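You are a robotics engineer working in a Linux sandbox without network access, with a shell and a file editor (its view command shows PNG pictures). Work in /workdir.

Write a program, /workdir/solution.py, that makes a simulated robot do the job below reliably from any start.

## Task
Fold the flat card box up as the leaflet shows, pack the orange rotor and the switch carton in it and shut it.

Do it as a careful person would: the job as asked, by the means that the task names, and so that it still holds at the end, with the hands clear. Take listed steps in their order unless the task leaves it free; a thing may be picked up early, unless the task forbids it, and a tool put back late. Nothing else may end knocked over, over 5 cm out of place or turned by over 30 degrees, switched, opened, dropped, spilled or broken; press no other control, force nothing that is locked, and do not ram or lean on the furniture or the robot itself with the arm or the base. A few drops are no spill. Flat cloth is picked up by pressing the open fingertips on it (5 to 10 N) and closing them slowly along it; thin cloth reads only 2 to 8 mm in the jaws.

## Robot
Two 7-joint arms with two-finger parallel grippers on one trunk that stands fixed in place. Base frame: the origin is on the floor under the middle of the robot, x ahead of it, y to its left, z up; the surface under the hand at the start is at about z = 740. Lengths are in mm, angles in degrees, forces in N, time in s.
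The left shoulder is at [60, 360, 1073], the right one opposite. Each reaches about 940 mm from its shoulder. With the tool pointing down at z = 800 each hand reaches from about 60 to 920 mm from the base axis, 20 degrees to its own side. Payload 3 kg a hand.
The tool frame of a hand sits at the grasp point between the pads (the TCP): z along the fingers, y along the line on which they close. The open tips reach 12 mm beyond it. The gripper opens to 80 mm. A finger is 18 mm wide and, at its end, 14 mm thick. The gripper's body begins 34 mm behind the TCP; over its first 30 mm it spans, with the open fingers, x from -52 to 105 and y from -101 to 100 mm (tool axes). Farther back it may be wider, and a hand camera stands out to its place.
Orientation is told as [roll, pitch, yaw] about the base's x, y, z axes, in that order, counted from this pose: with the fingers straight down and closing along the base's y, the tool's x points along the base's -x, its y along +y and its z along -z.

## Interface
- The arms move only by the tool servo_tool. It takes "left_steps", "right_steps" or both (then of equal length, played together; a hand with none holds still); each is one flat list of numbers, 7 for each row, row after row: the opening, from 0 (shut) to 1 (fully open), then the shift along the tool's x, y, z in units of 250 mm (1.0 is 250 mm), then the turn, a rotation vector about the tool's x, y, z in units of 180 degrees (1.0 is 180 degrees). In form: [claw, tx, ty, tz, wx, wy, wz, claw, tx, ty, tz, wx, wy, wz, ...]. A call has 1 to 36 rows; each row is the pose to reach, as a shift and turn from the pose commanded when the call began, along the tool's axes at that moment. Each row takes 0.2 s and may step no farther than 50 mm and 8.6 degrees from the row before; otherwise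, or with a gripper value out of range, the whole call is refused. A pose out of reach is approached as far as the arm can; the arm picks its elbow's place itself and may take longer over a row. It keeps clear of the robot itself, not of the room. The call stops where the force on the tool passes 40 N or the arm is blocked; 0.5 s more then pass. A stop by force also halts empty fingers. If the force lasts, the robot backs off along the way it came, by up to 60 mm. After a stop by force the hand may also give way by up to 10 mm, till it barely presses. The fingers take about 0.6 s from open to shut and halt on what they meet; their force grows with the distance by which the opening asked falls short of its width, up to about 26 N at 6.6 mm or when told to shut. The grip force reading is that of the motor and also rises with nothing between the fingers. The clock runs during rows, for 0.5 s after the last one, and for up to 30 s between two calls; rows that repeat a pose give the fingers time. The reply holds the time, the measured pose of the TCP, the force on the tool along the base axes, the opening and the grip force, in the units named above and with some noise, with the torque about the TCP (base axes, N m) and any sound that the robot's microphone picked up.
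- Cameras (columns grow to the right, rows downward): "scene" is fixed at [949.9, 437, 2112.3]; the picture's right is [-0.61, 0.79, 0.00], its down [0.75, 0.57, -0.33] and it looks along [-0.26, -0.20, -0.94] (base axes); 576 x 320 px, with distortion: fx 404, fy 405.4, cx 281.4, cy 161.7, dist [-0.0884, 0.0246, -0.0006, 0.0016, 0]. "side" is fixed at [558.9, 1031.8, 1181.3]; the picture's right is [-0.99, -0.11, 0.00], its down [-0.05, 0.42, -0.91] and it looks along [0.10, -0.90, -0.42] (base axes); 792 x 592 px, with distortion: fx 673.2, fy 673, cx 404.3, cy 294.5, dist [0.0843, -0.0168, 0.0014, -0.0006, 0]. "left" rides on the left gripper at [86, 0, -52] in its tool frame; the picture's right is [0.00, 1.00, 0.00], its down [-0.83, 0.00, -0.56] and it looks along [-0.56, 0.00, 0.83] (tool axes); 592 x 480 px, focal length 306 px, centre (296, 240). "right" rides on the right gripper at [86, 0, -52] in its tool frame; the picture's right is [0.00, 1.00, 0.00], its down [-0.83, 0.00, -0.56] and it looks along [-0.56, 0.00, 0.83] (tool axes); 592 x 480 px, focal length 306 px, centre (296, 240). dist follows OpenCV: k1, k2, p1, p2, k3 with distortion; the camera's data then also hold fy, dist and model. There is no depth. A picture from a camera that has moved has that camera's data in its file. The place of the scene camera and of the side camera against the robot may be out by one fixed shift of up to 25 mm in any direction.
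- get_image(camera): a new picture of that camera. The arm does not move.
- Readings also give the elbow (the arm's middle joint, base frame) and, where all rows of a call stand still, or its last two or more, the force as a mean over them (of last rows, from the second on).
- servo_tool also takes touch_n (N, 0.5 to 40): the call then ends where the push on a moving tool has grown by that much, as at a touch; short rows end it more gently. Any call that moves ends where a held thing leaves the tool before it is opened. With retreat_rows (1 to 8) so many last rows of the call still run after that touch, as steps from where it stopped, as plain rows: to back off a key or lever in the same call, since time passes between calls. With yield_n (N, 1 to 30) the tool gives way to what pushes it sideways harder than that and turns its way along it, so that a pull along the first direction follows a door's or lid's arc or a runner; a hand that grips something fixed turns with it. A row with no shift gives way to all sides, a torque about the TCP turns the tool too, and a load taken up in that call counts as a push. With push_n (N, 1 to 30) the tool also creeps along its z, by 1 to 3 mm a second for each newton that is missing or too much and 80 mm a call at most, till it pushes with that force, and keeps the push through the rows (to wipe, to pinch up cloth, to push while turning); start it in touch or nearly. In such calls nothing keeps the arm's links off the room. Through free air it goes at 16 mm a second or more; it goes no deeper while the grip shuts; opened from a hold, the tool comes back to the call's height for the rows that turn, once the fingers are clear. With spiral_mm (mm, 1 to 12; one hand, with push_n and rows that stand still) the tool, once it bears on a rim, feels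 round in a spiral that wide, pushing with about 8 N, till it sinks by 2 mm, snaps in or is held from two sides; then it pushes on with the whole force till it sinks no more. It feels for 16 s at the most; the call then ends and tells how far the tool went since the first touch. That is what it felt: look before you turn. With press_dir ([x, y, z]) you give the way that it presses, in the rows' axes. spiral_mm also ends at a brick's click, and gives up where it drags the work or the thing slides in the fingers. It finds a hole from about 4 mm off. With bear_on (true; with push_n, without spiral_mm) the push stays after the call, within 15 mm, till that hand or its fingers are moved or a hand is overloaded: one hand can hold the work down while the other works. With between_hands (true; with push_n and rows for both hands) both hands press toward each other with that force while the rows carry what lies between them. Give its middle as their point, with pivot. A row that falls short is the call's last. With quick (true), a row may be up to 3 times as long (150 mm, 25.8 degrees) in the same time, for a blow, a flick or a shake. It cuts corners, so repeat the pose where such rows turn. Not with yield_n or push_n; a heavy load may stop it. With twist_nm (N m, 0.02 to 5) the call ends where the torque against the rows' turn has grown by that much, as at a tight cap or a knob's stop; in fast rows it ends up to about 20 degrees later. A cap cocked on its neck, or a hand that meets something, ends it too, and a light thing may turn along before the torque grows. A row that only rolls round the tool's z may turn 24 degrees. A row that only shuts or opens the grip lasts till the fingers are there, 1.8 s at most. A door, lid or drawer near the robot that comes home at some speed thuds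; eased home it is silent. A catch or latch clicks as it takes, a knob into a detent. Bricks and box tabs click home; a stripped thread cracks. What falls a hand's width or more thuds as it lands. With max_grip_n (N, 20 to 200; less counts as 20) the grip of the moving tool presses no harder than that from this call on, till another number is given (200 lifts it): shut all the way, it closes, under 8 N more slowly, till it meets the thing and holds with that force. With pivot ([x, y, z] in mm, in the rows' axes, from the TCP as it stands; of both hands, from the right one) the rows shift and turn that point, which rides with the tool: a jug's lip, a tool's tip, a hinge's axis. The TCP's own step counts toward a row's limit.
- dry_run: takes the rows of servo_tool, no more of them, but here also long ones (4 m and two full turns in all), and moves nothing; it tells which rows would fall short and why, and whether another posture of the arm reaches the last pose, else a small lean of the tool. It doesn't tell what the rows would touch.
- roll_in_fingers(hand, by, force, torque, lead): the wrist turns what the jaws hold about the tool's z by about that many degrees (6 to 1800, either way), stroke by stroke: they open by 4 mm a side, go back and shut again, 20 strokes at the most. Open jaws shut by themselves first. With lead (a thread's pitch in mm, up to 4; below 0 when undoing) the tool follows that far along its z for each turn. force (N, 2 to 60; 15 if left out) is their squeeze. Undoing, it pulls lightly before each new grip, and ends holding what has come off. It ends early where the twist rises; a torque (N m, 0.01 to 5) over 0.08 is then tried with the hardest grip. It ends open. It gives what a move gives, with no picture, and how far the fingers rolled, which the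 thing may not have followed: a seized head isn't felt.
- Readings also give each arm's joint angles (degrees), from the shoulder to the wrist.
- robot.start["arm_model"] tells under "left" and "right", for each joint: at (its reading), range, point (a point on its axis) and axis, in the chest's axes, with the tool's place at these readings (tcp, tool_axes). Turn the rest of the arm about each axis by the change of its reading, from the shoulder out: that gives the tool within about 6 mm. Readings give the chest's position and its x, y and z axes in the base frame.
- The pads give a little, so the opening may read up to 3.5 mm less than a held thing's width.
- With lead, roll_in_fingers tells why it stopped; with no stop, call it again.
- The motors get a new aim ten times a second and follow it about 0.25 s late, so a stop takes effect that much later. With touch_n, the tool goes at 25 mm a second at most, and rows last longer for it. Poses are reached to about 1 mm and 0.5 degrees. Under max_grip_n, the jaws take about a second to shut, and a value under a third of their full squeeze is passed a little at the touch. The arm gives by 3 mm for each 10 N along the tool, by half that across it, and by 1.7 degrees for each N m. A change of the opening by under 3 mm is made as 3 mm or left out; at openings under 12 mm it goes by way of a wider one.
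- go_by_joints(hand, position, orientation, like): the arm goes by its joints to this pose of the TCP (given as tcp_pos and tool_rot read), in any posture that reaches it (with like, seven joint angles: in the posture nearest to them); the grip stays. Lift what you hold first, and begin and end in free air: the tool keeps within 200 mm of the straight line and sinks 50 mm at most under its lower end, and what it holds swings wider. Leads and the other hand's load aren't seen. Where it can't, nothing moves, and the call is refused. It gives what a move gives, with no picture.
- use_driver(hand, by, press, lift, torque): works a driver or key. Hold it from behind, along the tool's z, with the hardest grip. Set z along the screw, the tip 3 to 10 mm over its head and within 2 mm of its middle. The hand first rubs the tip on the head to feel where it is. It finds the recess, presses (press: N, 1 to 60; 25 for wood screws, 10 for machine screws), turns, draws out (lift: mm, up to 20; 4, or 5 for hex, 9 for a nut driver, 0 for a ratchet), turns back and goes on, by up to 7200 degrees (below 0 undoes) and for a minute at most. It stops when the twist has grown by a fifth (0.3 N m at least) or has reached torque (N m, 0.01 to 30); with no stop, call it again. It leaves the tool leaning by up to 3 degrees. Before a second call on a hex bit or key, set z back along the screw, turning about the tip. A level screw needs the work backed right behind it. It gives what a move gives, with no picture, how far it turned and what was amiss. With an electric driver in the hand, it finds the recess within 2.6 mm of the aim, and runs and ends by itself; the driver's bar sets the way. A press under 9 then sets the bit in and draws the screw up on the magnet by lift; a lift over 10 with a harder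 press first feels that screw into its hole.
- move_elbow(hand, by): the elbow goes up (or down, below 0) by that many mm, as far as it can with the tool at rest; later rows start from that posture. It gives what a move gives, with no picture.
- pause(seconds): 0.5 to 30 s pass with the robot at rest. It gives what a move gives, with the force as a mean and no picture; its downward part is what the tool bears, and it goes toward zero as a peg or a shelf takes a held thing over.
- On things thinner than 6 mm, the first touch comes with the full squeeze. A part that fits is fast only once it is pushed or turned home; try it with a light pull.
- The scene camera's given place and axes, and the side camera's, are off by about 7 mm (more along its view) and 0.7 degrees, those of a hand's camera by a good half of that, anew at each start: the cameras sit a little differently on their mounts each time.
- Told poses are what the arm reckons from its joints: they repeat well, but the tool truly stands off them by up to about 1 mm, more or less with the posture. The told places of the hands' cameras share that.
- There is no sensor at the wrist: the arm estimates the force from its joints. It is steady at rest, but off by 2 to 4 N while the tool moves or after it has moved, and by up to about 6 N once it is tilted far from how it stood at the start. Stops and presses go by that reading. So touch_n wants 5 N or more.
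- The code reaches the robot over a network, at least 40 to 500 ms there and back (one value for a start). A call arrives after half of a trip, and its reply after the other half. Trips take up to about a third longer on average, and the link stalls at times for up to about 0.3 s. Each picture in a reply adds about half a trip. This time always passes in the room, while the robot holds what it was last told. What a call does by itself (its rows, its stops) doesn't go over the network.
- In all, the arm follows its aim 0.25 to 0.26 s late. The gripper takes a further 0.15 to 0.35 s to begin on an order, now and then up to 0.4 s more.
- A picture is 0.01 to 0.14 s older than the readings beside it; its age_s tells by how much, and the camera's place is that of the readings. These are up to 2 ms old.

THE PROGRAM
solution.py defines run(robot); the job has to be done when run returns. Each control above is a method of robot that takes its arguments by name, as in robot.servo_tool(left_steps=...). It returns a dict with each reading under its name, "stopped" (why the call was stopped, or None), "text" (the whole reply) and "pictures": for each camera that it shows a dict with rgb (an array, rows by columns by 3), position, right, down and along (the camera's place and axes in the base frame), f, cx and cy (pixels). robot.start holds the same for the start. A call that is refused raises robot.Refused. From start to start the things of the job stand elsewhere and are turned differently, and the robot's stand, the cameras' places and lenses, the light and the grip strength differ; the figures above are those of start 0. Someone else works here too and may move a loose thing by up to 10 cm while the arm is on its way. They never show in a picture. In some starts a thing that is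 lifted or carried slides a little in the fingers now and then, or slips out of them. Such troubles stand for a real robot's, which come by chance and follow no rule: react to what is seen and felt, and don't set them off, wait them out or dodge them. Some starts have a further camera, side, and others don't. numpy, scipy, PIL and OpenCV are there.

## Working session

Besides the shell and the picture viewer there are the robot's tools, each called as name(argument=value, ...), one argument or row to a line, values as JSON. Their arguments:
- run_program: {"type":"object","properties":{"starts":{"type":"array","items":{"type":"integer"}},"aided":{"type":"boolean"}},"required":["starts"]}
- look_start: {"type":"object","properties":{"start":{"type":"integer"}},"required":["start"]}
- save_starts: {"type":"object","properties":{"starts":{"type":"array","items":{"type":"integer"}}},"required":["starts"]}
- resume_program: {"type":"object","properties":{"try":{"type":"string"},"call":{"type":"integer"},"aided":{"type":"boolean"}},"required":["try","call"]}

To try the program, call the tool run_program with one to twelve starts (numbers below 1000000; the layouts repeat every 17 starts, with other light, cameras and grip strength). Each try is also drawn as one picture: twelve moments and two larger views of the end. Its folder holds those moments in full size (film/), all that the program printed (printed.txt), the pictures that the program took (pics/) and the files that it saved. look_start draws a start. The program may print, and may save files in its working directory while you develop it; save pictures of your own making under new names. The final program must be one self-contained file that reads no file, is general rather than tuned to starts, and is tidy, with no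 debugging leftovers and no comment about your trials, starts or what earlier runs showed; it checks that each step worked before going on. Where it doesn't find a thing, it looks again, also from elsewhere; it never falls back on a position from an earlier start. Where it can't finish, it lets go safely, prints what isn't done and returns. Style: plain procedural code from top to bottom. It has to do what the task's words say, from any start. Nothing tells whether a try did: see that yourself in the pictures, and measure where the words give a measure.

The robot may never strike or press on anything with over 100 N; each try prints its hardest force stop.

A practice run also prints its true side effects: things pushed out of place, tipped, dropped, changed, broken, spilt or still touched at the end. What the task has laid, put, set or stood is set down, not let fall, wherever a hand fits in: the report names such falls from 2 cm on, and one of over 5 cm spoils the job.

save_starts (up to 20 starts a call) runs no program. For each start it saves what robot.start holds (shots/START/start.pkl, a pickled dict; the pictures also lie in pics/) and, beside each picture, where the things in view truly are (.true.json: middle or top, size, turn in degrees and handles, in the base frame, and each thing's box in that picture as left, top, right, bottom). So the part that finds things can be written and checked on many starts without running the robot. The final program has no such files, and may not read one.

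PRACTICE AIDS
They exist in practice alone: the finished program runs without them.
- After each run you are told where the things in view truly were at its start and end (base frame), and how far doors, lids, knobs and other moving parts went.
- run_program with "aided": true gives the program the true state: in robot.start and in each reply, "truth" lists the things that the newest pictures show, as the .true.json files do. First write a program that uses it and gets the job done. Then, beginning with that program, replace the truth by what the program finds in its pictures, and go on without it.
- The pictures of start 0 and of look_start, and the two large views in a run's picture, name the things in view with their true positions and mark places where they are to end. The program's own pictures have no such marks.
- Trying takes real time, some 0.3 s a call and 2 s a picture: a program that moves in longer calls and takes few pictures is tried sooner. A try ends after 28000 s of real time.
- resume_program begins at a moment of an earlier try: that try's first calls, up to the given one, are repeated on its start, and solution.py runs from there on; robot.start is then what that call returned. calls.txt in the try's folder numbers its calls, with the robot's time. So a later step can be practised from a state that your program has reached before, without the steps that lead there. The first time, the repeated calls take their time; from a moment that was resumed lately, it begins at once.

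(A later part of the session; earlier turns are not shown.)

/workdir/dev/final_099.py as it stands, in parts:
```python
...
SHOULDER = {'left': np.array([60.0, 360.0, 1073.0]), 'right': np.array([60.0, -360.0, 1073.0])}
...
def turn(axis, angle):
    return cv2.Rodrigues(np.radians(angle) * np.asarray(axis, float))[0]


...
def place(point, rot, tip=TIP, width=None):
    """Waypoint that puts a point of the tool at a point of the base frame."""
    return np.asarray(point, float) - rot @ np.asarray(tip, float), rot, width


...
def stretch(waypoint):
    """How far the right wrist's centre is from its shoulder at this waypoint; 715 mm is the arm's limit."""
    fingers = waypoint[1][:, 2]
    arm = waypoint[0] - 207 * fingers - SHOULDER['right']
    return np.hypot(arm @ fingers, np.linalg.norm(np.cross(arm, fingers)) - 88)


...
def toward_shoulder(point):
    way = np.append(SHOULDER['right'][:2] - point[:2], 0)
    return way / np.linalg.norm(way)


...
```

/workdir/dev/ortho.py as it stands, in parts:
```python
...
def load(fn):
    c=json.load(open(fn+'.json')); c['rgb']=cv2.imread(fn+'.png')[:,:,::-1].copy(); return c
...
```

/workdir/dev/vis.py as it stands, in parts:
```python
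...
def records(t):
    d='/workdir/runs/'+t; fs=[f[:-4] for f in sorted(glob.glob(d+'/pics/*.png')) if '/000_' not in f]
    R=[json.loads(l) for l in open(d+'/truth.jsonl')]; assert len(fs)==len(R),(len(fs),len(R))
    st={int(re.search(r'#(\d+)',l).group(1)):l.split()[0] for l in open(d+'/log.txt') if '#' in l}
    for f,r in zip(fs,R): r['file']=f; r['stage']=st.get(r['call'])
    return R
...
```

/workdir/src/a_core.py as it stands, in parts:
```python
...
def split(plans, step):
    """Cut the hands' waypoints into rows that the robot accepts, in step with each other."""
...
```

run_program(
  starts=[71,73,74,75,76,77,78],
)

```text
start 71: the program ran to its end; ended at 892 s after 488 calls; force stops 0; side effects: none; picture: runs/099_start71/film.png
truly, at the start (base frame, mm): flat card box middle [665.0, 265.0, 741.0], turned -4.0 degrees; orange rotor middle [864.0, -49.0, 749.0], turned -44.0 degrees; flat card box inside top [665.0, 267.0, 743.0], turned -4.0 degrees; switch carton middle [631.0, -104.0, 749.0], turned 140.0 degrees; flat card box left side middle [547.0, 274.0, 741.0], turned to 0.0 degrees (shut 90.0, open 0.0); flat card box left back ear middle [556.0, 387.0, 741.0], turned to 0.0 degrees (shut 90.0, open 0.0); flat card box left front ear middle [538.0, 162.0, 741.0], turned to -0.0 degrees (shut 90.0, open 0.0); flat card box back wall middle [673.0, 378.0, 741.0], turned to -0.0 degrees (shut 90.0, open 0.0); flat card box left lid wing middle [574.0, 498.0, 741.0], turned to 0.0 degrees (shut 90.0, open 0.0); flat card box front wall middle [656.0, 152.0, 741.0], turned to -0.0 degrees (shut 90.0, open 0.0); flat card box wall top middle [654.0, 123.0, 741.0], turned to -0.0 degrees (shut 90.0, open 0.0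); flat card box inner wall middle [651.0, 93.0, 741.0], turned to -0.0 degrees (shut 90.0, open 0.0); flat card box lid middle [682.0, 486.0, 741.0], turned to 0.0 degrees (shut 90.0, open 0.0); flat card box right side middle [782.0, 256.0, 741.0], turned to 0.0 degrees (shut 90.0, open 0.0); flat card box right back ear middle [791.0, 369.0, 741.0], turned to 0.0 degrees (shut 90.0, open 0.0)
truly, at the end (base frame, mm): flat card box middle [595.0, 84.0, 741.0], turned -1.0 degrees; orange rotor middle [633.0, 108.0, 752.0], turned 43.0 degrees; flat card box inside top [595.0, 86.0, 743.0], turned -1.0 degrees; switch carton middle [555.0, 63.0, 752.0], turned -91.0 degrees; flat card box wall top middle [593.0, 0.0, 795.0], turned to 89.2 degrees (shut 90.0, open 0.0); flat card box lid flap middle [594.0, 9.0, 772.0], turned to 87.1 degrees (shut 90.0, open 0.0); flat card box front wall middle [593.0, -3.0, 768.0], turned to 89.5 degrees (shut 90.0, open 0.0); flat card box inner wall middle [593.0, 4.0, 768.0], turned to 90.0 degrees (shut 90.0, open 0.0); flat card box right front ear middle [656.0, -1.0, 768.0], turned to 89.6 degrees (shut 90.0, open 0.0); flat card box left front ear middle [531.0, 2.0, 768.0], turned to 89.6 degrees (shut 90.0, open 0.0); flat card box lid middle [595.0, 91.0, 794.0], turned to 92.6 degrees (shut 90.0, open 0.0); flat card box right lid wing middle [682.0, 86.0, 773.0], turned to 89.0 degrees (shut 90.0, open 0.0); flat card box left lid wing middle [508.0, 90.0, 774.0], turned to 88.3 degrees (shut 90.0, open 0.0); flat card box right side middle [687.0, 82.0, 768.0], turned to 89.3 degrees (shut 90.0, open 0.0); flat card box left side middle [503.0, 86.0, 768.0], turned to 89.3 degrees (shut 90.0, open 0.0); flat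 card box back wall middle [597.0, 172.0, 768.0], turned to 87.6 degrees (shut 90.0, open 0.0)
truly, parts that move: flat card box left side turns from 90 (shut) to 0 (open) degrees: 0 at the start, -0.3 to 136 on the way, 89.3 at the end; flat card box left back ear turns from 90 (shut) to 0 (open) degrees: 0 at the start, -2.1 to 167.8 on the way, 89.5 at the end; flat card box left front ear turns from 90 (shut) to 0 (open) degrees: -0 at the start, -2 to 161.5 on the way, 89.6 at the end; flat card box back wall turns from 90 (shut) to 0 (open) degrees: -0 at the start, -0.1 to 90.5 on the way, 87.6 at the end; flat card box left lid wing turns from 90 (shut) to 0 (open) degrees: 0 at the start, 0 to 165.9 on the way, 88.3 at the end; flat card box front wall turns from 90 (shut) to 0 (open) degrees: -0 at the start, -0 to 90.5 on the way, 89.5 at the end; flat card box wall top turns from 90 (shut) to 0 (open) degrees: -0 at the start, -0.2 to 98.3 on the way, 89.2 at the end; flat card box inner wall turns from 90 (shut) to 0 (open) degrees: -0 at the start, -0 to 108.2 on the way, 90 at the end
The box is folded, packed and shut.

start 73: the program ran to its end; ended at 774 s after 455 calls; force stops 1, the hardest at 46 N; side effects: none; picture: runs/099_start73/film.png
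truly, at the start (base frame, mm): flat card box middle [746.0, 295.0, 741.0], turned 17.0 degrees; orange rotor middle [747.0, -68.0, 749.0], turned -125.0 degrees; flat card box inside top [745.0, 297.0, 743.0], turned 17.0 degrees; switch carton middle [609.0, -36.0, 749.0], turned -30.0 degrees; flat card box left lid wing middle [577.0, 478.0, 741.0], turned to 0.0 degrees (shut 90.0, open 0.0); flat card box left back ear middle [600.0, 368.0, 741.0], turned to 0.0 degrees (shut 90.0, open 0.0); flat card box lid middle [681.0, 507.0, 741.0], turned to 0.0 degrees (shut 90.0, open 0.0); flat card box left side middle [633.0, 260.0, 741.0], turned to 0.0 degrees (shut 90.0, open 0.0); flat card box back wall middle [713.0, 403.0, 741.0], turned to -0.0 degrees (shut 90.0, open 0.0); flat card box lid flap middle [651.0, 605.0, 741.0], turned to 0.0 degrees (shut 90.0, open 0.0); flat card box right lid wing middle [783.0, 541.0, 741.0], turned to 0.0 degrees (shut 90.0, open 0.0); flat card box left front ear middle [666.0, 153.0, 741.0], turned to -0.0 degrees (shut 90.0, open 0.0); flat card box right back ear middle [826.0, 437.0, 741.0], turned to 0.0 degrees (shut 90.0, open 0.0); flat card box front wall middle [779.0, 187.0, 741.0], turned to -0.0 degrees (shut 90.0, open 0.0); flat card box right side middle [859.0, 330.0, 741.0], turned to 0.0 degrees (shut 90.0, open 0.0)
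truly, at the end (base frame, mm): flat card box middle [597.0, 87.0, 741.0], turned -2.0 degrees; orange rotor middle [632.0, 113.0, 752.0], turned -47.0 degrees; flat card box inside top [597.0, 89.0, 743.0], turned -2.0 degrees; switch carton middle [555.0, 68.0, 752.0], turned 88.0 degrees; flat card box wall top middle [595.0, 3.0, 795.0], turned to 83.1 degrees (shut 90.0, open 0.0); flat card box lid flap middle [595.0, 12.0, 773.0], turned to 87.9 degrees (shut 90.0, open 0.0); flat card box front wall middle [595.0, 0.0, 768.0], turned to 89.5 degrees (shut 90.0, open 0.0); flat card box inner wall middle [595.0, 7.0, 769.0], turned to 96.1 degrees (shut 90.0, open 0.0); flat card box left front ear middle [533.0, 5.0, 768.0], turned to 89.6 degrees (shut 90.0, open 0.0); flat card box right front ear middle [658.0, 2.0, 768.0], turned to 89.6 degrees (shut 90.0, open 0.0); flat card box lid middle [597.0, 94.0, 795.0], turned to 91.9 degrees (shut 90.0, open 0.0); flat card box left lid wing middle [510.0, 93.0, 774.0], turned to 88.5 degrees (shut 90.0, open 0.0); flat card box right lid wing middle [685.0, 88.0, 774.0], turned to 89.4 degrees (shut 90.0, open 0.0); flat card box left side middle [505.0, 89.0, 768.0], turned to 89.2 degrees (shut 90.0, open 0.0); flat card box right side middle [689.0, 84.0, 768.0], turned to 89.2 degrees (shut 90.0, open 0.0); flat card box back wall middle [600.0, 174.0, 768.0], turned to 88.0 degrees (shut 90.0, open 0.0)
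truly, parts that move: flat card box left lid wing turns from 90 (shut) to 0 (open) degrees: 0 at the start, 0 to 167.2 on the way, 88.5 at the end; flat card box left back ear turns from 90 (shut) to 0 (open) degrees: 0 at the start, -2.4 to 172 on the way, 90.1 at the end; flat card box lid turns from 90 (shut) to 0 (open) degrees: 0 at the start, -0.7 to 91.9 on the way, 91.9 at the end; flat card box left side turns from 90 (shut) to 0 (open) degrees: 0 at the start, -0.1 to 136.3 on the way, 89.2 at the end; flat card box back wall turns from 90 (shut) to 0 (open) degrees: -0 at the start, -0.2 to 90.5 on the way, 88 at the end; flat card box lid flap turns from 90 (shut) to 0 (open) degrees: 0 at the start, 0 to 109.6 on the way, 87.9 at the end; flat card box right lid wing turns from 90 (shut) to 0 (open) degrees: 0 at the start, 0 to 168.9 on the way, 89.4 at the end; flat card box left front ear turns from 90 (shut) to 0 (open) degrees: -0 at the start, -2.4 to 161.6 on the way, 89.6 at the end
folding and locking the front wall: stopped in row 4 (right hand): the force on the tool passed its limit at 46 N
The box is folded, packed and shut.

start 74: the program ran to its end; ended at 913 s after 446 calls; force stops 0; side effects: none; picture: runs/099_start74/film.png
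truly, at the start (base frame, mm): flat card box middle [696.0, 204.0, 741.0], turned 1.0 degrees; orange rotor middle [760.0, -114.0, 749.0], turned -116.0 degrees; flat card box inside top [696.0, 205.0, 743.0], turned 1.0 degrees; switch carton middle [602.0, -73.0, 749.0], turned -101.0 degrees; flat card box left back ear middle [577.0, 314.0, 741.0], turned to 0.0 degrees (shut 90.0, open 0.0); flat card box left lid wing middle [585.0, 427.0, 741.0], turned to 0.0 degrees (shut 90.0, open 0.0); flat card box left side middle [578.0, 202.0, 741.0], turned to 0.0 degrees (shut 90.0, open 0.0); flat card box back wall middle [695.0, 317.0, 741.0], turned to -0.0 degrees (shut 90.0, open 0.0); flat card box lid middle [693.0, 425.0, 741.0], turned to 0.0 degrees (shut 90.0, open 0.0); flat card box left front ear middle [580.0, 89.0, 741.0], turned to -0.0 degrees (shut 90.0, open 0.0); flat card box lid flap middle [691.0, 528.0, 741.0], turned to 0.0 degrees (shut 90.0, open 0.0); flat card box right back ear middle [813.0, 318.0, 741.0], turned to 0.0 degrees (shut 90.0, open 0.0); flat card box right lid wing middle [800.0, 430.0, 741.0], turned to 0.0 degrees (shut 90.0, open 0.0); flat card box front wall middle [698.0, 90.0, 741.0], turned to -0.0 degrees (shut 90.0, open 0.0); flat card box right side middle [815.0, 206.0, 741.0], turned to 0.0 degrees (shut 90.0, open 0.0); flat card box wall top middle [699.0, 61.0, 741.0], turned to -0.0 degrees (shut 90.0, open 0.0)
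truly, at the end (base frame, mm): flat card box middle [599.0, 86.0, 741.0], turned 0.0 degrees; orange rotor middle [634.0, 111.0, 752.0], turned -49.0 degrees; flat card box inside top [599.0, 88.0, 743.0], turned 0.0 degrees; switch carton middle [558.0, 67.0, 752.0], turned -90.0 degrees; flat card box wall top middle [598.0, 3.0, 795.0], turned to 89.2 degrees (shut 90.0, open 0.0); flat card box lid flap middle [598.0, 11.0, 774.0], turned to 87.7 degrees (shut 90.0, open 0.0); flat card box front wall middle [598.0, 0.0, 768.0], turned to 89.5 degrees (shut 90.0, open 0.0); flat card box inner wall middle [598.0, 7.0, 769.0], turned to 90.1 degrees (shut 90.0, open 0.0); flat card box right front ear middle [661.0, 3.0, 768.0], turned to 89.6 degrees (shut 90.0, open 0.0); flat card box left front ear middle [536.0, 3.0, 768.0], turned to 89.6 degrees (shut 90.0, open 0.0); flat card box lid middle [599.0, 94.0, 795.0], turned to 92.0 degrees (shut 90.0, open 0.0); flat card box right lid wing middle [686.0, 90.0, 774.0], turned to 90.1 degrees (shut 90.0, open 0.0); flat card box left lid wing middle [511.0, 90.0, 774.0], turned to 88.9 degrees (shut 90.0, open 0.0); flat card box right side middle [691.0, 86.0, 768.0], turned to 89.2 degrees (shut 90.0, open 0.0); flat card box left side middle [507.0, 87.0, 768.0], turned to 89.2 degrees (shut 90.0, open 0.0); flat card box back wall middle [599.0, 174.0, 768.0], turned to 87.6 degrees (shut 90.0, open 0.0)
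truly, parts that move: flat card box left back ear turns from 90 (shut) to 0 (open) degrees: 0 at the start, -2.9 to 168.2 on the way, 89.5 at the end; flat card box left lid wing turns from 90 (shut) to 0 (open) degrees: 0 at the start, -0.3 to 165.4 on the way, 88.9 at the end; flat card box left side turns from 90 (shut) to 0 (open) degrees: 0 at the start, -0.1 to 136.6 on the way, 89.2 at the end; flat card box back wall turns from 90 (shut) to 0 (open) degrees: -0 at the start, -0.2 to 90.5 on the way, 87.6 at the end; flat card box lid turns from 90 (shut) to 0 (open) degrees: 0 at the start, -0.8 to 92 on the way, 92 at the end; flat card box left front ear turns from 90 (shut) to 0 (open) degrees: -0 at the start, -2.8 to 165.8 on the way, 89.6 at the end; flat card box lid flap turns from 90 (shut) to 0 (open) degrees: 0 at the start, 0 to 114.8 on the way, 87.7 at the end; flat card box right back ear turns from 90 (shut) to 0 (open) degrees: 0 at the start, -1.4 to 168 on the way, 89.5 at the end
The box is folded, packed and shut.

start 75: the program ran to its end; ended at 789 s after 417 calls; force stops 0; side effects: none; picture: runs/099_start75/film.png
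truly, at the start (base frame, mm): flat card box middle [670.0, 100.0, 741.0], turned 1.0 degrees; orange rotor middle [851.0, -262.0, 749.0], turned 47.0 degrees; flat card box inside top [670.0, 102.0, 743.0], turned 1.0 degrees; switch carton middle [685.0, -197.0, 749.0], turned -79.0 degrees; flat card box left back ear middle [551.0, 212.0, 741.0], turned to 0.0 degrees (shut 90.0, open 0.0); flat card box left side middle [552.0, 99.0, 741.0], turned to 0.0 degrees (shut 90.0, open 0.0); flat card box back wall middle [669.0, 214.0, 741.0], turned to -0.0 degrees (shut 90.0, open 0.0); flat card box left lid wing middle [560.0, 324.0, 741.0], turned to 0.0 degrees (shut 90.0, open 0.0); flat card box left front ear middle [554.0, -13.0, 741.0], turned to -0.0 degrees (shut 90.0, open 0.0); flat card box lid middle [668.0, 322.0, 741.0], turned to 0.0 degrees (shut 90.0, open 0.0); flat card box front wall middle [672.0, -13.0, 741.0], turned to -0.0 degrees (shut 90.0, open 0.0); flat card box right back ear middle [787.0, 214.0, 741.0], turned to 0.0 degrees (shut 90.0, open 0.0); flat card box wall top middle [672.0, -43.0, 741.0], turned to -0.0 degrees (shut 90.0, open 0.0); flat card box right side middle [788.0, 102.0, 741.0], turned to 0.0 degrees (shut 90.0, open 0.0); flat card box inner wall middle [672.0, -72.0, 741.0], turned to -0.0 degrees (shut 90.0, open 0.0); flat card box right lid wing middle [775.0, 326.0, 741.0], turned to 0.0 degrees (shut 90.0, open 0.0)
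truly, at the end (base frame, mm): flat card box middle [593.0, 90.0, 741.0], turned 0.0 degrees; orange rotor middle [628.0, 114.0, 752.0], turned 133.0 degrees; flat card box inside top [593.0, 91.0, 743.0], turned 0.0 degrees; switch carton middle [552.0, 71.0, 752.0], turned -90.0 degrees; flat card box wall top middle [593.0, 6.0, 795.0], turned to 88.8 degrees (shut 90.0, open 0.0); flat card box lid flap middle [593.0, 14.0, 773.0], turned to 87.6 degrees (shut 90.0, open 0.0); flat card box front wall middle [593.0, 3.0, 768.0], turned to 89.5 degrees (shut 90.0, open 0.0); flat card box inner wall middle [593.0, 10.0, 769.0], turned to 90.5 degrees (shut 90.0, open 0.0); flat card box left front ear middle [530.0, 7.0, 768.0], turned to 89.6 degrees (shut 90.0, open 0.0); flat card box right front ear middle [655.0, 6.0, 768.0], turned to 89.6 degrees (shut 90.0, open 0.0); flat card box lid middle [593.0, 97.0, 795.0], turned to 92.1 degrees (shut 90.0, open 0.0); flat card box right lid wing middle [680.0, 93.0, 774.0], turned to 89.2 degrees (shut 90.0, open 0.0); flat card box left lid wing middle [505.0, 94.0, 774.0], turned to 87.9 degrees (shut 90.0, open 0.0); flat card box left side middle [501.0, 90.0, 768.0], turned to 89.2 degrees (shut 90.0, open 0.0); flat card box right side middle [685.0, 89.0, 768.0], turned to 89.2 degrees (shut 90.0, open 0.0); flat card box back wall middle [594.0, 177.0, 768.0], turned to 87.6 degrees (shut 90.0, open 0.0)
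truly, parts that move: flat card box left back ear turns from 90 (shut) to 0 (open) degrees: 0 at the start, -2.9 to 169.2 on the way, 89.5 at the end; flat card box left side turns from 90 (shut) to 0 (open) degrees: 0 at the start, -0.1 to 136.6 on the way, 89.2 at the end; flat card box back wall turns from 90 (shut) to 0 (open) degrees: -0 at the start, -0.3 to 90.5 on the way, 87.6 at the end; flat card box left lid wing turns from 90 (shut) to 0 (open) degrees: 0 at the start, 0 to 164.9 on the way, 87.9 at the end; flat card box left front ear turns from 90 (shut) to 0 (open) degrees: -0 at the start, -2.8 to 160.5 on the way, 89.6 at the end; flat card box lid turns from 90 (shut) to 0 (open) degrees: 0 at the start, -0.7 to 92.1 on the way, 92.1 at the end; flat card box front wall turns from 90 (shut) to 0 (open) degrees: -0 at the start, -0 to 90.5 on the way, 89.5 at the end; flat card box right back ear turns from 90 (shut) to 0 (open) degrees: 0 at the start, -0.5 to 172 on the way, 89.5 at the end
The box is folded, packed and shut.

start 76: the program ran to its end; ended at 760 s after 408 calls; force stops 0; side effects: none; picture: runs/099_start76/film.png
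truly, at the start (base frame, mm): flat card box middle [570.0, 187.0, 741.0], turned 2.0 degrees; orange rotor middle [781.0, -156.0, 749.0], turned -28.0 degrees; flat card box inside top [570.0, 189.0, 743.0], turned 2.0 degrees; switch carton middle [544.0, -175.0, 749.0], turned -119.0 degrees; flat card box back wall middle [566.0, 300.0, 741.0], turned to -0.0 degrees (shut 90.0, open 0.0); flat card box right back ear middle [684.0, 304.0, 741.0], turned to 0.0 degrees (shut 90.0, open 0.0); flat card box right side middle [688.0, 192.0, 741.0], turned to 0.0 degrees (shut 90.0, open 0.0); flat card box lid middle [561.0, 408.0, 741.0], turned to 0.0 degrees (shut 90.0, open 0.0); flat card box left back ear middle [448.0, 295.0, 741.0], turned to 0.0 degrees (shut 90.0, open 0.0); flat card box left side middle [452.0, 182.0, 741.0], turned to 0.0 degrees (shut 90.0, open 0.0); flat card box right lid wing middle [669.0, 416.0, 741.0], turned to 0.0 degrees (shut 90.0, open 0.0); flat card box front wall middle [575.0, 74.0, 741.0], turned to -0.0 degrees (shut 90.0, open 0.0); flat card box right front ear middle [693.0, 79.0, 741.0], turned to -0.0 degrees (shut 90.0, open 0.0); flat card box left lid wing middle [454.0, 407.0, 741.0], turned to 0.0 degrees (shut 90.0, open 0.0); flat card box wall top middle [576.0, 44.0, 741.0], turned to -0.0 degrees (shut 90.0, open 0.0); flat card box inner wall middle [577.0, 14.0, 741.0], turned to -0.0 degrees (shut 90.0, open 0.0)
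truly, at the end (base frame, mm): flat card box middle [469.0, 172.0, 741.0], turned 3.0 degrees; orange rotor middle [503.0, 201.0, 752.0], turned 48.0 degrees; flat card box inside top [469.0, 174.0, 743.0], turned 3.0 degrees; switch carton middle [429.0, 149.0, 752.0], turned -87.0 degrees; flat card box wall top middle [473.0, 89.0, 795.0], turned to 89.4 degrees (shut 90.0, open 0.0); flat card box lid flap middle [473.0, 97.0, 773.0], turned to 87.5 degrees (shut 90.0, open 0.0); flat card box front wall middle [473.0, 85.0, 768.0], turned to 89.5 degrees (shut 90.0, open 0.0); flat card box inner wall middle [473.0, 93.0, 768.0], turned to 89.8 degrees (shut 90.0, open 0.0); flat card box right front ear middle [535.0, 92.0, 768.0], turned to 89.6 degrees (shut 90.0, open 0.0); flat card box left front ear middle [411.0, 86.0, 768.0], turned to 89.6 degrees (shut 90.0, open 0.0); flat card box lid middle [468.0, 179.0, 795.0], turned to 92.2 degrees (shut 90.0, open 0.0); flat card box right lid wing middle [555.0, 180.0, 774.0], turned to 89.7 degrees (shut 90.0, open 0.0); flat card box left lid wing middle [381.0, 171.0, 774.0], turned to 89.0 degrees (shut 90.0, open 0.0); flat card box right side middle [560.0, 177.0, 768.0], turned to 89.3 degrees (shut 90.0, open 0.0); flat card box left side middle [377.0, 167.0, 768.0], turned to 89.3 degrees (shut 90.0, open 0.0); flat card box back wall middle [464.0, 260.0, 768.0], turned to 87.6 degrees (shut 90.0, open 0.0)
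truly, parts that move: flat card box back wall turns from 90 (shut) to 0 (open) degrees: -0 at the start, -0.2 to 90.5 on the way, 87.6 at the end; flat card box right back ear turns from 90 (shut) to 0 (open) degrees: 0 at the start, -0.2 to 169 on the way, 89.5 at the end; flat card box right side turns from 90 (shut) to 0 (open) degrees: 0 at the start, 0 to 134.4 on the way, 89.3 at the end; flat card box lid turns from 90 (shut) to 0 (open) degrees: 0 at the start, -0.6 to 92.2 on the way, 92.2 at the end; flat card box left back ear turns from 90 (shut) to 0 (open) degrees: 0 at the start, -1.8 to 167.9 on the way, 89.5 at the end; flat card box left side turns from 90 (shut) to 0 (open) degrees: 0 at the start, 0 to 135.8 on the way, 89.3 at the end; flat card box right lid wing turns from 90 (shut) to 0 (open) degrees: 0 at the start, 0 to 168.4 on the way, 89.7 at the end; flat card box front wall turns from 90 (shut) to 0 (open) degrees: -0 at the start, -0 to 90.5 on the way, 89.5 at the end
The box is folded, packed and shut.

start 77: the program ran to its end; ended at 872 s after 533 calls; force stops 3, the hardest at 46 N; side effects: none; picture: runs/099_start77/film.png
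truly, at the start (base frame, mm): flat card box middle [655.0, -17.0, 741.0], turned -7.0 degrees; orange rotor middle [915.0, -151.0, 749.0], turned -81.0 degrees; flat card box inside top [655.0, -15.0, 743.0], turned -7.0 degrees; switch carton middle [570.0, -297.0, 749.0], turned 144.0 degrees; flat card box left back ear middle [550.0, 109.0, 741.0], turned to 0.0 degrees (shut 90.0, open 0.0); flat card box back wall middle [668.0, 96.0, 741.0], turned to -0.0 degrees (shut 90.0, open 0.0); flat card box left lid wing middle [574.0, 219.0, 741.0], turned to 0.0 degrees (shut 90.0, open 0.0); flat card box left front ear middle [525.0, -115.0, 741.0], turned to -0.0 degrees (shut 90.0, open 0.0); flat card box left side middle [537.0, -3.0, 741.0], turned to 0.0 degrees (shut 90.0, open 0.0); flat card box lid middle [680.0, 203.0, 741.0], turned to 0.0 degrees (shut 90.0, open 0.0); flat card box inner wall middle [635.0, -188.0, 741.0], turned to -0.0 degrees (shut 90.0, open 0.0); flat card box wall top middle [639.0, -159.0, 741.0], turned to -0.0 degrees (shut 90.0, open 0.0); flat card box front wall middle [642.0, -129.0, 741.0], turned to -0.0 degrees (shut 90.0, open 0.0); flat card box right back ear middle [785.0, 82.0, 741.0], turned to 0.0 degrees (shut 90.0, open 0.0); flat card box right lid wing middle [787.0, 194.0, 741.0], turned to 0.0 degrees (shut 90.0, open 0.0); flat card box lid flap middle [692.0, 306.0, 741.0], turned to 0.0 degrees (shut 90.0, open 0.0)
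truly, at the end (base frame, mm): flat card box middle [596.0, 91.0, 741.0], turned -1.0 degrees; orange rotor middle [907.0, -152.0, 749.0], turned -80.0 degrees; flat card box inside top [596.0, 92.0, 743.0], turned -1.0 degrees; switch carton middle [555.0, 72.0, 752.0], turned -91.0 degrees; flat card box lid flap middle [601.0, 380.0, 851.0], turned to 50.1 degrees (shut 90.0, open 0.0); flat card box lid middle [600.0, 300.0, 797.0], turned to -0.6 degrees (shut 90.0, open 0.0); flat card box wall top middle [595.0, 7.0, 795.0], turned to 87.5 degrees (shut 90.0, open 0.0); flat card box right lid wing middle [687.0, 293.0, 817.0], turned to 89.6 degrees (shut 90.0, open 0.0); flat card box left lid wing middle [512.0, 296.0, 817.0], turned to 88.1 degrees (shut 90.0, open 0.0); flat card box front wall middle [595.0, 4.0, 768.0], turned to 89.5 degrees (shut 90.0, open 0.0); flat card box inner wall middle [595.0, 11.0, 769.0], turned to 91.7 degrees (shut 90.0, open 0.0); flat card box right front ear middle [657.0, 6.0, 768.0], turned to 89.6 degrees (shut 90.0, open 0.0); flat card box left front ear middle [532.0, 8.0, 768.0], turned to 89.6 degrees (shut 90.0, open 0.0); flat card box right side middle [688.0, 89.0, 768.0], turned to 89.1 degrees (shut 90.0, open 0.0); flat card box left side middle [504.0, 92.0, 768.0], turned to 89.1 degrees (shut 90.0, open 0.0); flat card box back wall middle [598.0, 201.0, 753.0], turned to 24.7 degrees (shut 90.0, open 0.0)
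truly, parts that move: flat card box left back ear turns from 90 (shut) to 0 (open) degrees: 0 at the start, -3.1 to 170.4 on the way, 89.4 at the end; flat card box back wall turns from 90 (shut) to 0 (open) degrees: -0 at the start, -0.2 to 24.9 on the way, 24.7 at the end; flat card box left lid wing turns from 90 (shut) to 0 (open) degrees: 0 at the start, -0.4 to 165.7 on the way, 88.1 at the end; flat card box left front ear turns from 90 (shut) to 0 (open) degrees: -0 at the start, -3 to 165.2 on the way, 89.6 at the end; flat card box left side turns from 90 (shut) to 0 (open) degrees: 0 at the start, -1 to 136.8 on the way, 89.1 at the end; flat card box lid turns from 90 (shut) to 0 (open) degrees: 0 at the start, -0.6 to 10.9 on the way, -0.6 at the end; flat card box inner wall turns from 90 (shut) to 0 (open) degrees: -0 at the start, -0 to 107.1 on the way, 91.7 at the end; flat card box wall top turns from 90 (shut) to 0 (open) degrees: -0 at the start, -0.2 to 98.3 on the way, 87.5 at the end
Not done: drawing the rotor nearer, and all that follows it.

start 78: the program ran to its end; ended at 742 s after 418 calls; force stops 0; side effects: none; picture: runs/099_start78/film.png
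truly, at the start (base frame, mm): flat card box middle [644.0, 115.0, 741.0], turned 8.0 degrees; orange rotor middle [599.0, -127.0, 749.0], turned -50.0 degrees; flat card box inside top [644.0, 117.0, 743.0], turned 8.0 degrees; switch carton middle [620.0, -261.0, 749.0], turned -137.0 degrees; flat card box left side middle [527.0, 100.0, 741.0], turned to 0.0 degrees (shut 90.0, open 0.0); flat card box left back ear middle [512.0, 211.0, 741.0], turned to 0.0 degrees (shut 90.0, open 0.0); flat card box back wall middle [629.0, 228.0, 741.0], turned to -0.0 degrees (shut 90.0, open 0.0); flat card box left front ear middle [542.0, -12.0, 741.0], turned to -0.0 degrees (shut 90.0, open 0.0); flat card box front wall middle [659.0, 3.0, 741.0], turned to -0.0 degrees (shut 90.0, open 0.0); flat card box left lid wing middle [508.0, 324.0, 741.0], turned to 0.0 degrees (shut 90.0, open 0.0); flat card box wall top middle [663.0, -26.0, 741.0], turned to -0.0 degrees (shut 90.0, open 0.0); flat card box lid middle [615.0, 335.0, 741.0], turned to 0.0 degrees (shut 90.0, open 0.0); flat card box right side middle [762.0, 131.0, 741.0], turned to 0.0 degrees (shut 90.0, open 0.0); flat card box right back ear middle [746.0, 243.0, 741.0], turned to 0.0 degrees (shut 90.0, open 0.0); flat card box inner wall middle [667.0, -56.0, 741.0], turned to -0.0 degrees (shut 90.0, open 0.0); flat card box right front ear middle [776.0, 20.0, 741.0], turned to -0.0 degrees (shut 90.0, open 0.0)
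truly, at the end (base frame, mm): flat card box middle [470.0, 173.0, 741.0], turned 2.0 degrees; orange rotor middle [503.0, 201.0, 752.0], turned 48.0 degrees; flat card box inside top [470.0, 175.0, 743.0], turned 2.0 degrees; switch carton middle [430.0, 151.0, 752.0], turned -88.0 degrees; flat card box wall top middle [473.0, 90.0, 795.0], turned to 89.0 degrees (shut 90.0, open 0.0); flat card box lid flap middle [473.0, 98.0, 773.0], turned to 87.4 degrees (shut 90.0, open 0.0); flat card box front wall middle [473.0, 86.0, 768.0], turned to 89.5 degrees (shut 90.0, open 0.0); flat card box inner wall middle [473.0, 94.0, 769.0], turned to 90.2 degrees (shut 90.0, open 0.0); flat card box right front ear middle [536.0, 92.0, 768.0], turned to 89.6 degrees (shut 90.0, open 0.0); flat card box left front ear middle [411.0, 88.0, 768.0], turned to 89.6 degrees (shut 90.0, open 0.0); flat card box lid middle [470.0, 180.0, 795.0], turned to 92.3 degrees (shut 90.0, open 0.0); flat card box right lid wing middle [557.0, 180.0, 774.0], turned to 89.0 degrees (shut 90.0, open 0.0); flat card box left lid wing middle [382.0, 174.0, 774.0], turned to 88.1 degrees (shut 90.0, open 0.0); flat card box right side middle [562.0, 177.0, 768.0], turned to 89.3 degrees (shut 90.0, open 0.0); flat card box left side middle [378.0, 170.0, 768.0], turned to 89.3 degrees (shut 90.0, open 0.0); flat card box back wall middle [467.0, 261.0, 768.0], turned to 87.6 degrees (shut 90.0, open 0.0)
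truly, parts that move: flat card box left side turns from 90 (shut) to 0 (open) degrees: 0 at the start, 0 to 136.1 on the way, 89.3 at the end; flat card box left back ear turns from 90 (shut) to 0 (open) degrees: 0 at the start, -2.2 to 168 on the way, 89.5 at the end; flat card box back wall turns from 90 (shut) to 0 (open) degrees: -0 at the start, -0.1 to 90.5 on the way, 87.6 at the end; flat card box left front ear turns from 90 (shut) to 0 (open) degrees: -0 at the start, -2.2 to 164 on the way, 89.6 at the end; flat card box front wall turns from 90 (shut) to 0 (open) degrees: -0 at the start, -0 to 90.6 on the way, 89.5 at the end; flat card box left lid wing turns from 90 (shut) to 0 (open) degrees: 0 at the start, 0 to 165.4 on the way, 88.1 at the end; flat card box wall top turns from 90 (shut) to 0 (open) degrees: -0 at the start, -0.2 to 97.5 on the way, 89 at the end; flat card box lid turns from 90 (shut) to 0 (open) degrees: 0 at the start, -0.7 to 92.3 on the way, 92.3 at the end
The box is folded, packed and shut.
```

```bash
cd /workdir; cat runs/099_start77/printed.txt; tail -n +425 runs/099_start77/calls.txt | cut -c1-150 | head -60; ls runs/099_start77 runs/099_start77/pics | tail -32 | tr '\n' ' '
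```

```text
Not done: drawing the rotor nearer, and all that follows it.
425 705.5 s servo_tool
426 706.9 s servo_tool
427 708.5 s servo_tool
428 709.7 s servo_tool
429 710.7 s servo_tool
430 713.7 s servo_tool
431 715.5 s servo_tool
432 717.2 s servo_tool
433 722.2 s servo_tool
434 724.5 s servo_tool
435 726.3 s servo_tool
436 727.7 s servo_tool
437 728.9 s servo_tool
438 732.1 s servo_tool
439 732.2 s get_image
440 732.4 s get_image
441 734.1 s servo_tool
442 738.5 s servo_tool
443 738.6 s get_image
444 739.7 s servo_tool
445 741.7 s servo_tool
446 745.4 s servo_tool
447 746.6 s servo_tool
448 748.0 s servo_tool
449 752.5 s servo_tool
450 753.9 s servo_tool
451 756.5 s servo_tool
452 758.6 s servo_tool
453 760.0 s servo_tool
454 761.4 s servo_tool
455 763.1 s servo_tool
456 763.2 s get_image
457 763.4 s get_image
458 765.4 s servo_tool
459 765.5 s get_image
460 768.8 s servo_tool
461 768.9 s get_image
462 770.4 s servo_tool
463 772.8 s servo_tool
464 775.6 s servo_tool
465 777.0 s servo_tool
466 778.2 s servo_tool
467 778.3 s get_image
468 779.5 s servo_tool
469 782.5 s servo_tool
470 782.6 s get_image
471 782.8 s get_image
472 786.2 s servo_tool
473 786.3 s get_image
474 787.8 s servo_tool
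475 790.2 s servo_tool
476 793.1 s servo_tool
477 794.5 s servo_tool
478 795.6 s servo_tool
479 795.7 s get_image
480 796.9 s servo_tool
481 799.9 s servo_tool
482 800.0 s get_image
483 800.2 s get_image
484 803.7 s servo_tool
539_right.json 539_right.png 545_right.json 545_right.png 548_left.json 548_left.png 549_right.json 549_right.png 551_right.json 551_right.png 557_right.json 557_right.png 560_left.json 560_left.png 561_right.json 561_right.png 563_right.json 563_right.png 570_right.json 570_right.png 573_left.json 573_left.png 574_right.json 574_right.png 576_right.json 576_right.png 582_right.json 582_right.png 585_left.json 585_left.png 586_right.json 586_right.png 
```

View /workdir/runs/099_start77/film.png

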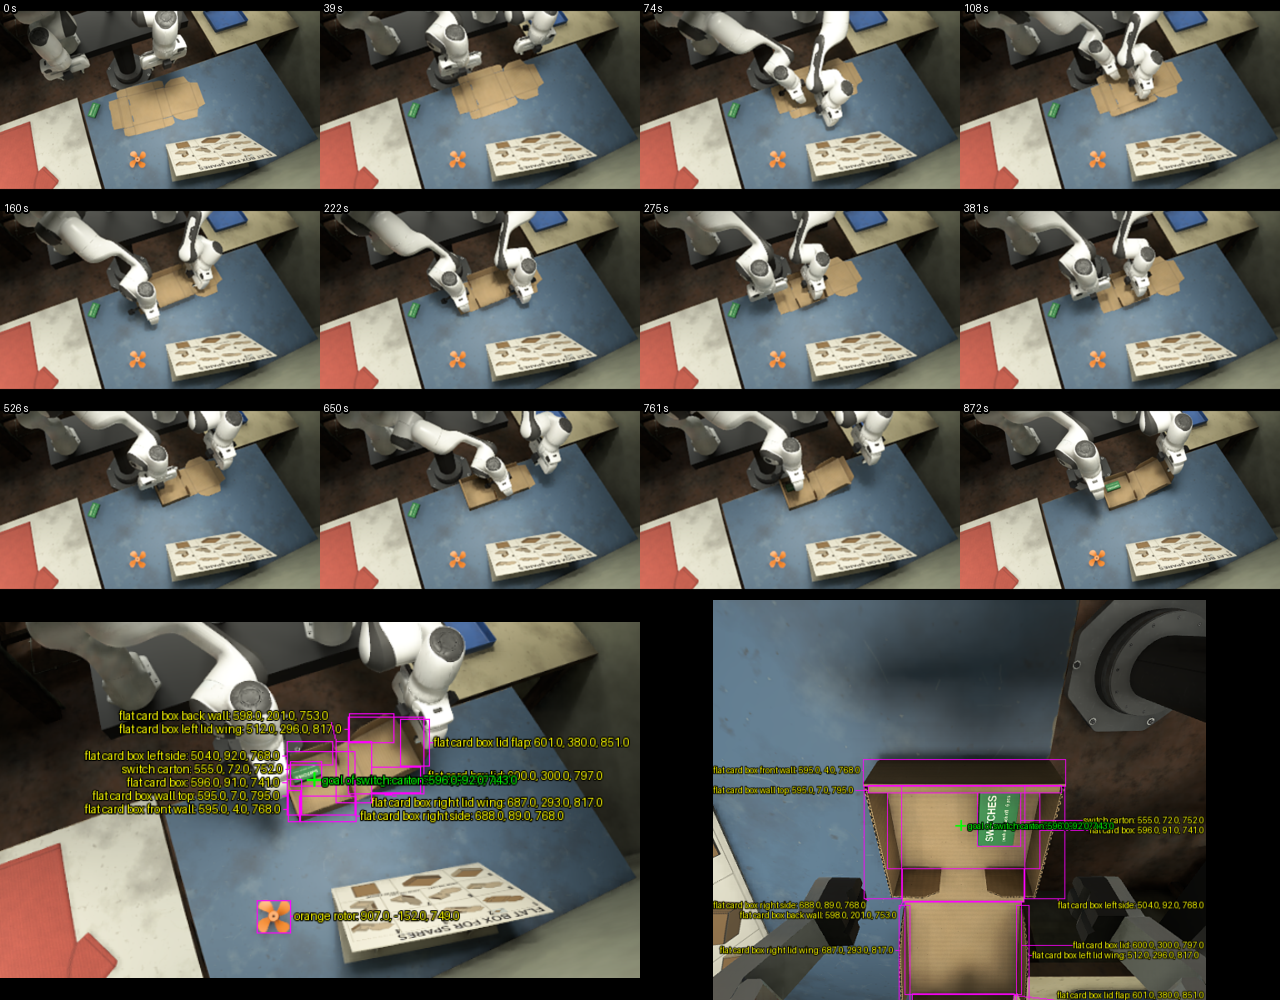

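```bash
cd /workdir; grep -H "drawi" runs/0[6-9]*/log.txt | sed -E 's/runs\///; s/\/log.txt//; s/box [-0-9. ]+//' | cut -c1-140 | tail -20; grep -H "^surve" runs/0[6-9]*_start{9,26,43,60}/log.txt 2>/dev/null | cut -c1-170; tail -1 runs/092_start68/states.txt | cut -c1-700
```

```text
065_start26:drawirotorneare #43 t=53 rotor 921 -149 56 carton 574 -297 144
065_start26:TROUBLE drawing the rotor nearer the rotor lies too far away
065_start26:drawirotorneare #48 t=57 rotor 921 -149 56 carton 574 -297 144
065_start26:TROUBLE drawing the rotor nearer the rotor lies too far away
065_start26:drawirotorneare #53 t=61 rotor 921 -149 56 carton 574 -297 144
065_start26:TROUBLE drawing the rotor nearer the rotor lies too far away
065_start26:drawirotorneare #58 t=65 rotor 921 -149 56 carton 574 -297 144
065_start26:GIVEUP drawing the rotor nearer
072_start37:drawirotorneare #401 t=792 rotor 818 -64 92 carton 553 89 90
072_start37:drawirotorneare #413 t=812 rotor 778 -80 92 carton 554 92 88
079_start43:drawirotorneare #409 t=788 e -0.7 0.7 0.4 rotor 911 -150 -33 carton 552 89 90
079_start43:drawirotorneare #421 t=808 e -0.6 0.8 0.4 rotor 911 -151 -33 carton 552 91 88
079_start43:drawirotorneare #433 t=828 e -0.4 0.8 0.4 rotor 894 -155 -33 carton 552 91 90
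079_start43:drawirotorneare #445 t=848 e -0.5 0.8 0.4 rotor 843 -169 147 carton 552 90 90
079_start43:drawirotorneare #465 t=880 e -0.4 0.4 0.4 rotor 790 -180 148 carton 552 89 90
080_start54:drawirotorneare #416 t=827 rotor 815 -68 89 carton 560 91 90
080_start54:drawirotorneare #428 t=848 rotor 764 -87 -1 carton 560 89 90
080_start60:drawirotorneare #399 t=689 rotor 905 -153 56 carton 556 92 90
080_start60:drawirotorneare #411 t=707 rotor 875 -160 55 carton 555 91 90
080_start60:drawirotorneare #423 t=725 rotor 825 -173 56 carton 556 91 90
runs/060_start9/log.txt:surve #5 t=3 box 655 -17 -6.5 sw0/-1 
runs/061_start9/log.txt:surve #5 t=3 box 655 -17 -6.5 sw0/-1 
runs/065_start26/log.txt:surve #4 t=3 box 658 -18 -6.6 rotor 921 -149 56 carton 574 -297 144 edge 504
runs/072_start43/log.txt:surve #4 t=4 box 654 -16 -7.2 rotor 908 -151 146 carton 567 -295 142 edge 504
runs/080_start60/log.txt:surve #4 t=4 box 656 -14 -6.0 rotor 912 -150 147 carton 569 -298 144 edge 504
473 {'model': array([596.6843,  89.2761,   0.4203,  89.5   ,  89.5   ,  89.5   ,  91.1913,  87.5843,  69.1234,  89.5   ,  89.5   ,  89.5   ,  87.5909,  89.5   ,  89.5   ,  89.5   ,  86.9456,   0.2247,  -1.6477,        -2.8519,   0.3706,   0.081 ,   0.2539,  -0.0041,   2.0853,   4.1818,  -0.1392,  -0.0569,   0.0544]), 'items': {'rotor': array([631.2621, 121.4909,   0.    ]), 'carton': array([554.1871,  91.8803,  90.    ])}, 'edge': np.float64(504.0), 'work': (np.float64(596.0), np.float64(142.0)), 'clicks': 2}
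```

```bash
cd /workdir; ls runs/099_start77/pics | grep png | tail -26 | tr '\n' ' '; python3 - <<'E'
import cv2,numpy as np,glob,json
fs=sorted(glob.glob('runs/099_start77/pics/*_right.png'))[-19:-7]
ims=[]
for f in fs:
    im=cv2.resize(cv2.imread(f),(296,240)); j=json.load(open(f[:-3]+'json'))
    cv2.putText(im,f.split('/')[-1][:3]+' %.0f %.0f %.0f'%tuple(j['position']),(4,14),0,0.5,(255,255,255),1); ims.append(im)
cv2.imwrite('dev/m.png',np.vstack([np.hstack(ims[i:i+4]) for i in range(0,12,4)]))
E
```

```text
510_right.png 512_right.png 514_right.png 520_right.png 523_left.png 524_right.png 526_right.png 532_right.png 535_left.png 536_right.png 539_right.png 545_right.png 548_left.png 549_right.png 551_right.png 557_right.png 560_left.png 561_right.png 563_right.png 570_right.png 573_left.png 574_right.png 576_right.png 582_right.png 585_left.png 586_right.png 
```

View /workdir/dev/m.png

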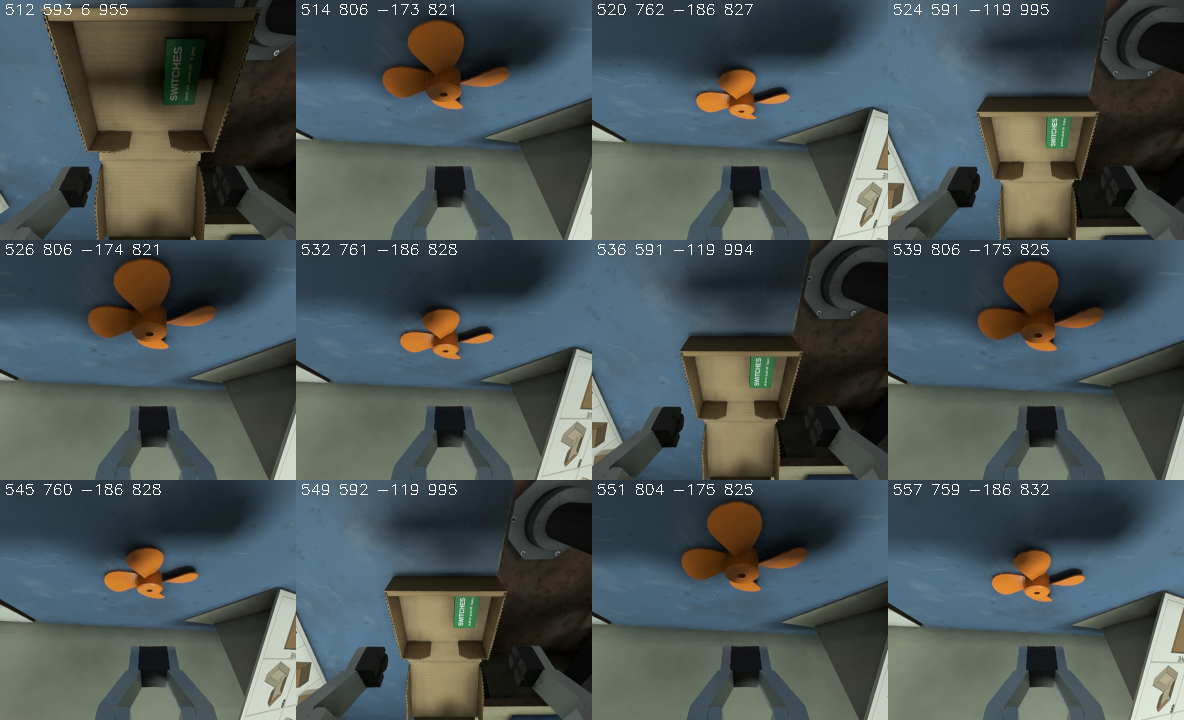

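```bash
cd /workdir; grep -h "on top\|^drawn\|>>" runs/079_start43/detail.txt | tail -14 | cut -c1-150; echo; grep -h "on top\|^drawn" runs/080_start60/detail.txt | cut -c1-150; python3 - <<'E'
import json
for l in open('/workdir/runs/079_start43/truth.jsonl'):
    d=json.loads(l)
    if 395<d['call']<450 and d['cam']=='right' and 'items' in d: print(d['call'], d['items'].get('orange rotor',{}).get('centre'), d['items'].get('orange rotor',{}).get('yaw'), [round(x) for x in d['hands']['right'][0]])
E
cat shots/9/pics/000_scene.true.json | python3 -c "
import json,sys
for t in json.load(sys.stdin):
    if 'rotor' in t['name']: print(t)"
```

```text
on top #401 t=777 R 324 -234 23.2 F 0 0 4 sw-0/-2 | 0 0 y-2 
drawn #402 t=780 R 272 -249 21.2 F 1 0 0 sw-0/-1 | 0 0 y-2 
on top #413 t=797 R 325 -235 23.2 F 1 -2 4 sw-0/-1 | 1 -1 y-2 
drawn #414 t=800 R 271 -249 21.4 F 0 0 1 sw-0/0 | 1 -1 y-2 
on top #425 t=817 R 323 -234 23.3 F -1 -1 4 sw-0/-2 | 0 -1 y-2 
drawn #426 t=820 R 270 -250 20.7 F 1 0 0 sw-0/-1 | 0 -1 y-2 
on top #437 t=838 R 316 -236 22.8 F -1 1 2 sw-0/-1 | 0 -1 y-2 
drawn #438 t=840 R 262 -251 22.7 F 2 -2 3 sw-0/0 | 0 -1 y-2 
on top #457 t=869 R 265 -250 19.8 F -1 1 3 sw-0/1 | 0 0 y-2 
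drawn #458 t=872 R 212 -264 19.9 F 4 1 2 sw-0/1 | 0 0 y-2 

on top #391 t=679 R 320 -242 23.3 F -1 1 6 sw-0/-3 
drawn #392 t=682 R 267 -255 22.0 F 1 2 1 sw-0/-2 
on top #403 t=697 R 317 -243 23.0 F -1 1 5 sw-0/-3 
drawn #404 t=700 R 263 -257 21.7 F 1 1 1 sw-0/-2 
on top #415 t=715 R 288 -248 21.4 F 1 0 4 sw-0/-2 
drawn #416 t=718 R 235 -262 21.4 F 3 1 5 sw-0/-2 
397 [915.0, -151.0, 749.0] -81.0 [594, 92, 902]
399 [915.0, -151.0, 749.0] -81.0 [902, -154, 825]
405 [914.0, -151.0, 749.0] -81.0 [853, -166, 832]
409 [914.0, -151.0, 749.0] -81.0 [590, -34, 943]
411 [914.0, -151.0, 749.0] -81.0 [895, -154, 826]
417 [913.0, -151.0, 749.0] -80.0 [852, -166, 832]
421 [913.0, -151.0, 749.0] -80.0 [590, -33, 943]
423 [913.0, -151.0, 749.0] -80.0 [896, -155, 826]
429 [895.0, -155.0, 749.0] -80.0 [851, -166, 832]
433 [895.0, -155.0, 749.0] -80.0 [591, -33, 942]
435 [895.0, -155.0, 749.0] -80.0 [889, -157, 827]
441 [843.0, -168.0, 749.0] -79.0 [845, -167, 832]
445 [843.0, -168.0, 749.0] -79.0 [590, -33, 942]
448 [843.0, -168.0, 749.0] -79.0 [840, -169, 827]Traceback (most recent call last):
  File "<string>", line 4, in <module>
    if 'rotor' in t['name']: print(t)
                  ~^^^^^^^^
TypeError: string indices must be integers, not 'str'
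```

```bash
cd /workdir; python3 - <<'E'
import importlib.util,numpy as np
spec=importlib.util.spec_from_file_location('s','dev/final_099.py'); s=importlib.util.module_from_spec(spec); spec.loader.exec_module(s)
c=np.array([915.,-151,0]); way=s.toward_shoulder(c)
for nearer,h in ((-4,19),(0,19),(4,19),(8,19),(23,7),(28,7),(32,7),(38,7)):
    top=c+[0,0,s.TABLE+h]+nearer*way
    out=[]
    for lean in (16,20,24,28,32,34,38,42):
        o=(top-s.SHOULDER['right'])*[1,1,0]
        rot=s.turn(np.cross(o,s.Z)/np.linalg.norm(o),lean)@s.turn(s.Z,np.degrees(np.arctan2(-way[1],-way[0])))@s.DOWN
        out.append('%d:%.0f/%.0f'%(lean,s.stretch(s.place(top,rot)),s.stretch(s.place(top-2.5*s.Z,rot,s.HEEL))))
    print(nearer,h,' '.join(out))
E
python3 -c "
import json
d=json.load(open('/workdir/shots/9/pics/000_scene.true.json')); 
L=d if isinstance(d,list) else [x for v in d.values() if isinstance(v,list) for x in v]
print([t for t in L if isinstance(t,dict) and 'rotor' in t.get('name','')])"
```

```text
-4 19 16:750/759 20:740/748 24:730/738 28:722/729 32:715/722 34:712/719 38:708/714 42:704/710
0 19 16:746/755 20:736/744 24:726/734 28:718/726 32:711/718 34:708/715 38:704/710 42:700/706
4 19 16:742/751 20:732/740 24:722/730 28:714/722 32:707/714 34:705/711 38:700/706 42:697/702
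8 19 16:738/747 20:728/736 24:718/726 28:710/718 32:704/710 34:701/707 38:696/702 42:693/698
23 7 16:726/734 20:716/724 24:706/714 28:699/706 32:692/699 34:690/696 38:685/691 42:682/688
28 7 16:721/729 20:711/719 24:702/709 28:694/701 32:687/694 34:685/691 38:680/686 42:678/683
32 7 16:717/725 20:707/715 24:698/705 28:690/697 32:684/690 34:681/687 38:677/682 42:674/679
38 7 16:711/720 20:701/709 24:692/700 28:684/691 32:678/684 34:675/682 38:671/677 42:668/673
[{'name': 'orange rotor', 'centre': [915.0, -151.0, 749.0], 'size': [101.0, 101.0, 19.0], 'yaw': -81.0, 'tilt': 0, 'foot_top_z': [740.0, 759.0], 'box': [203, 156, 229, 182]}]
```

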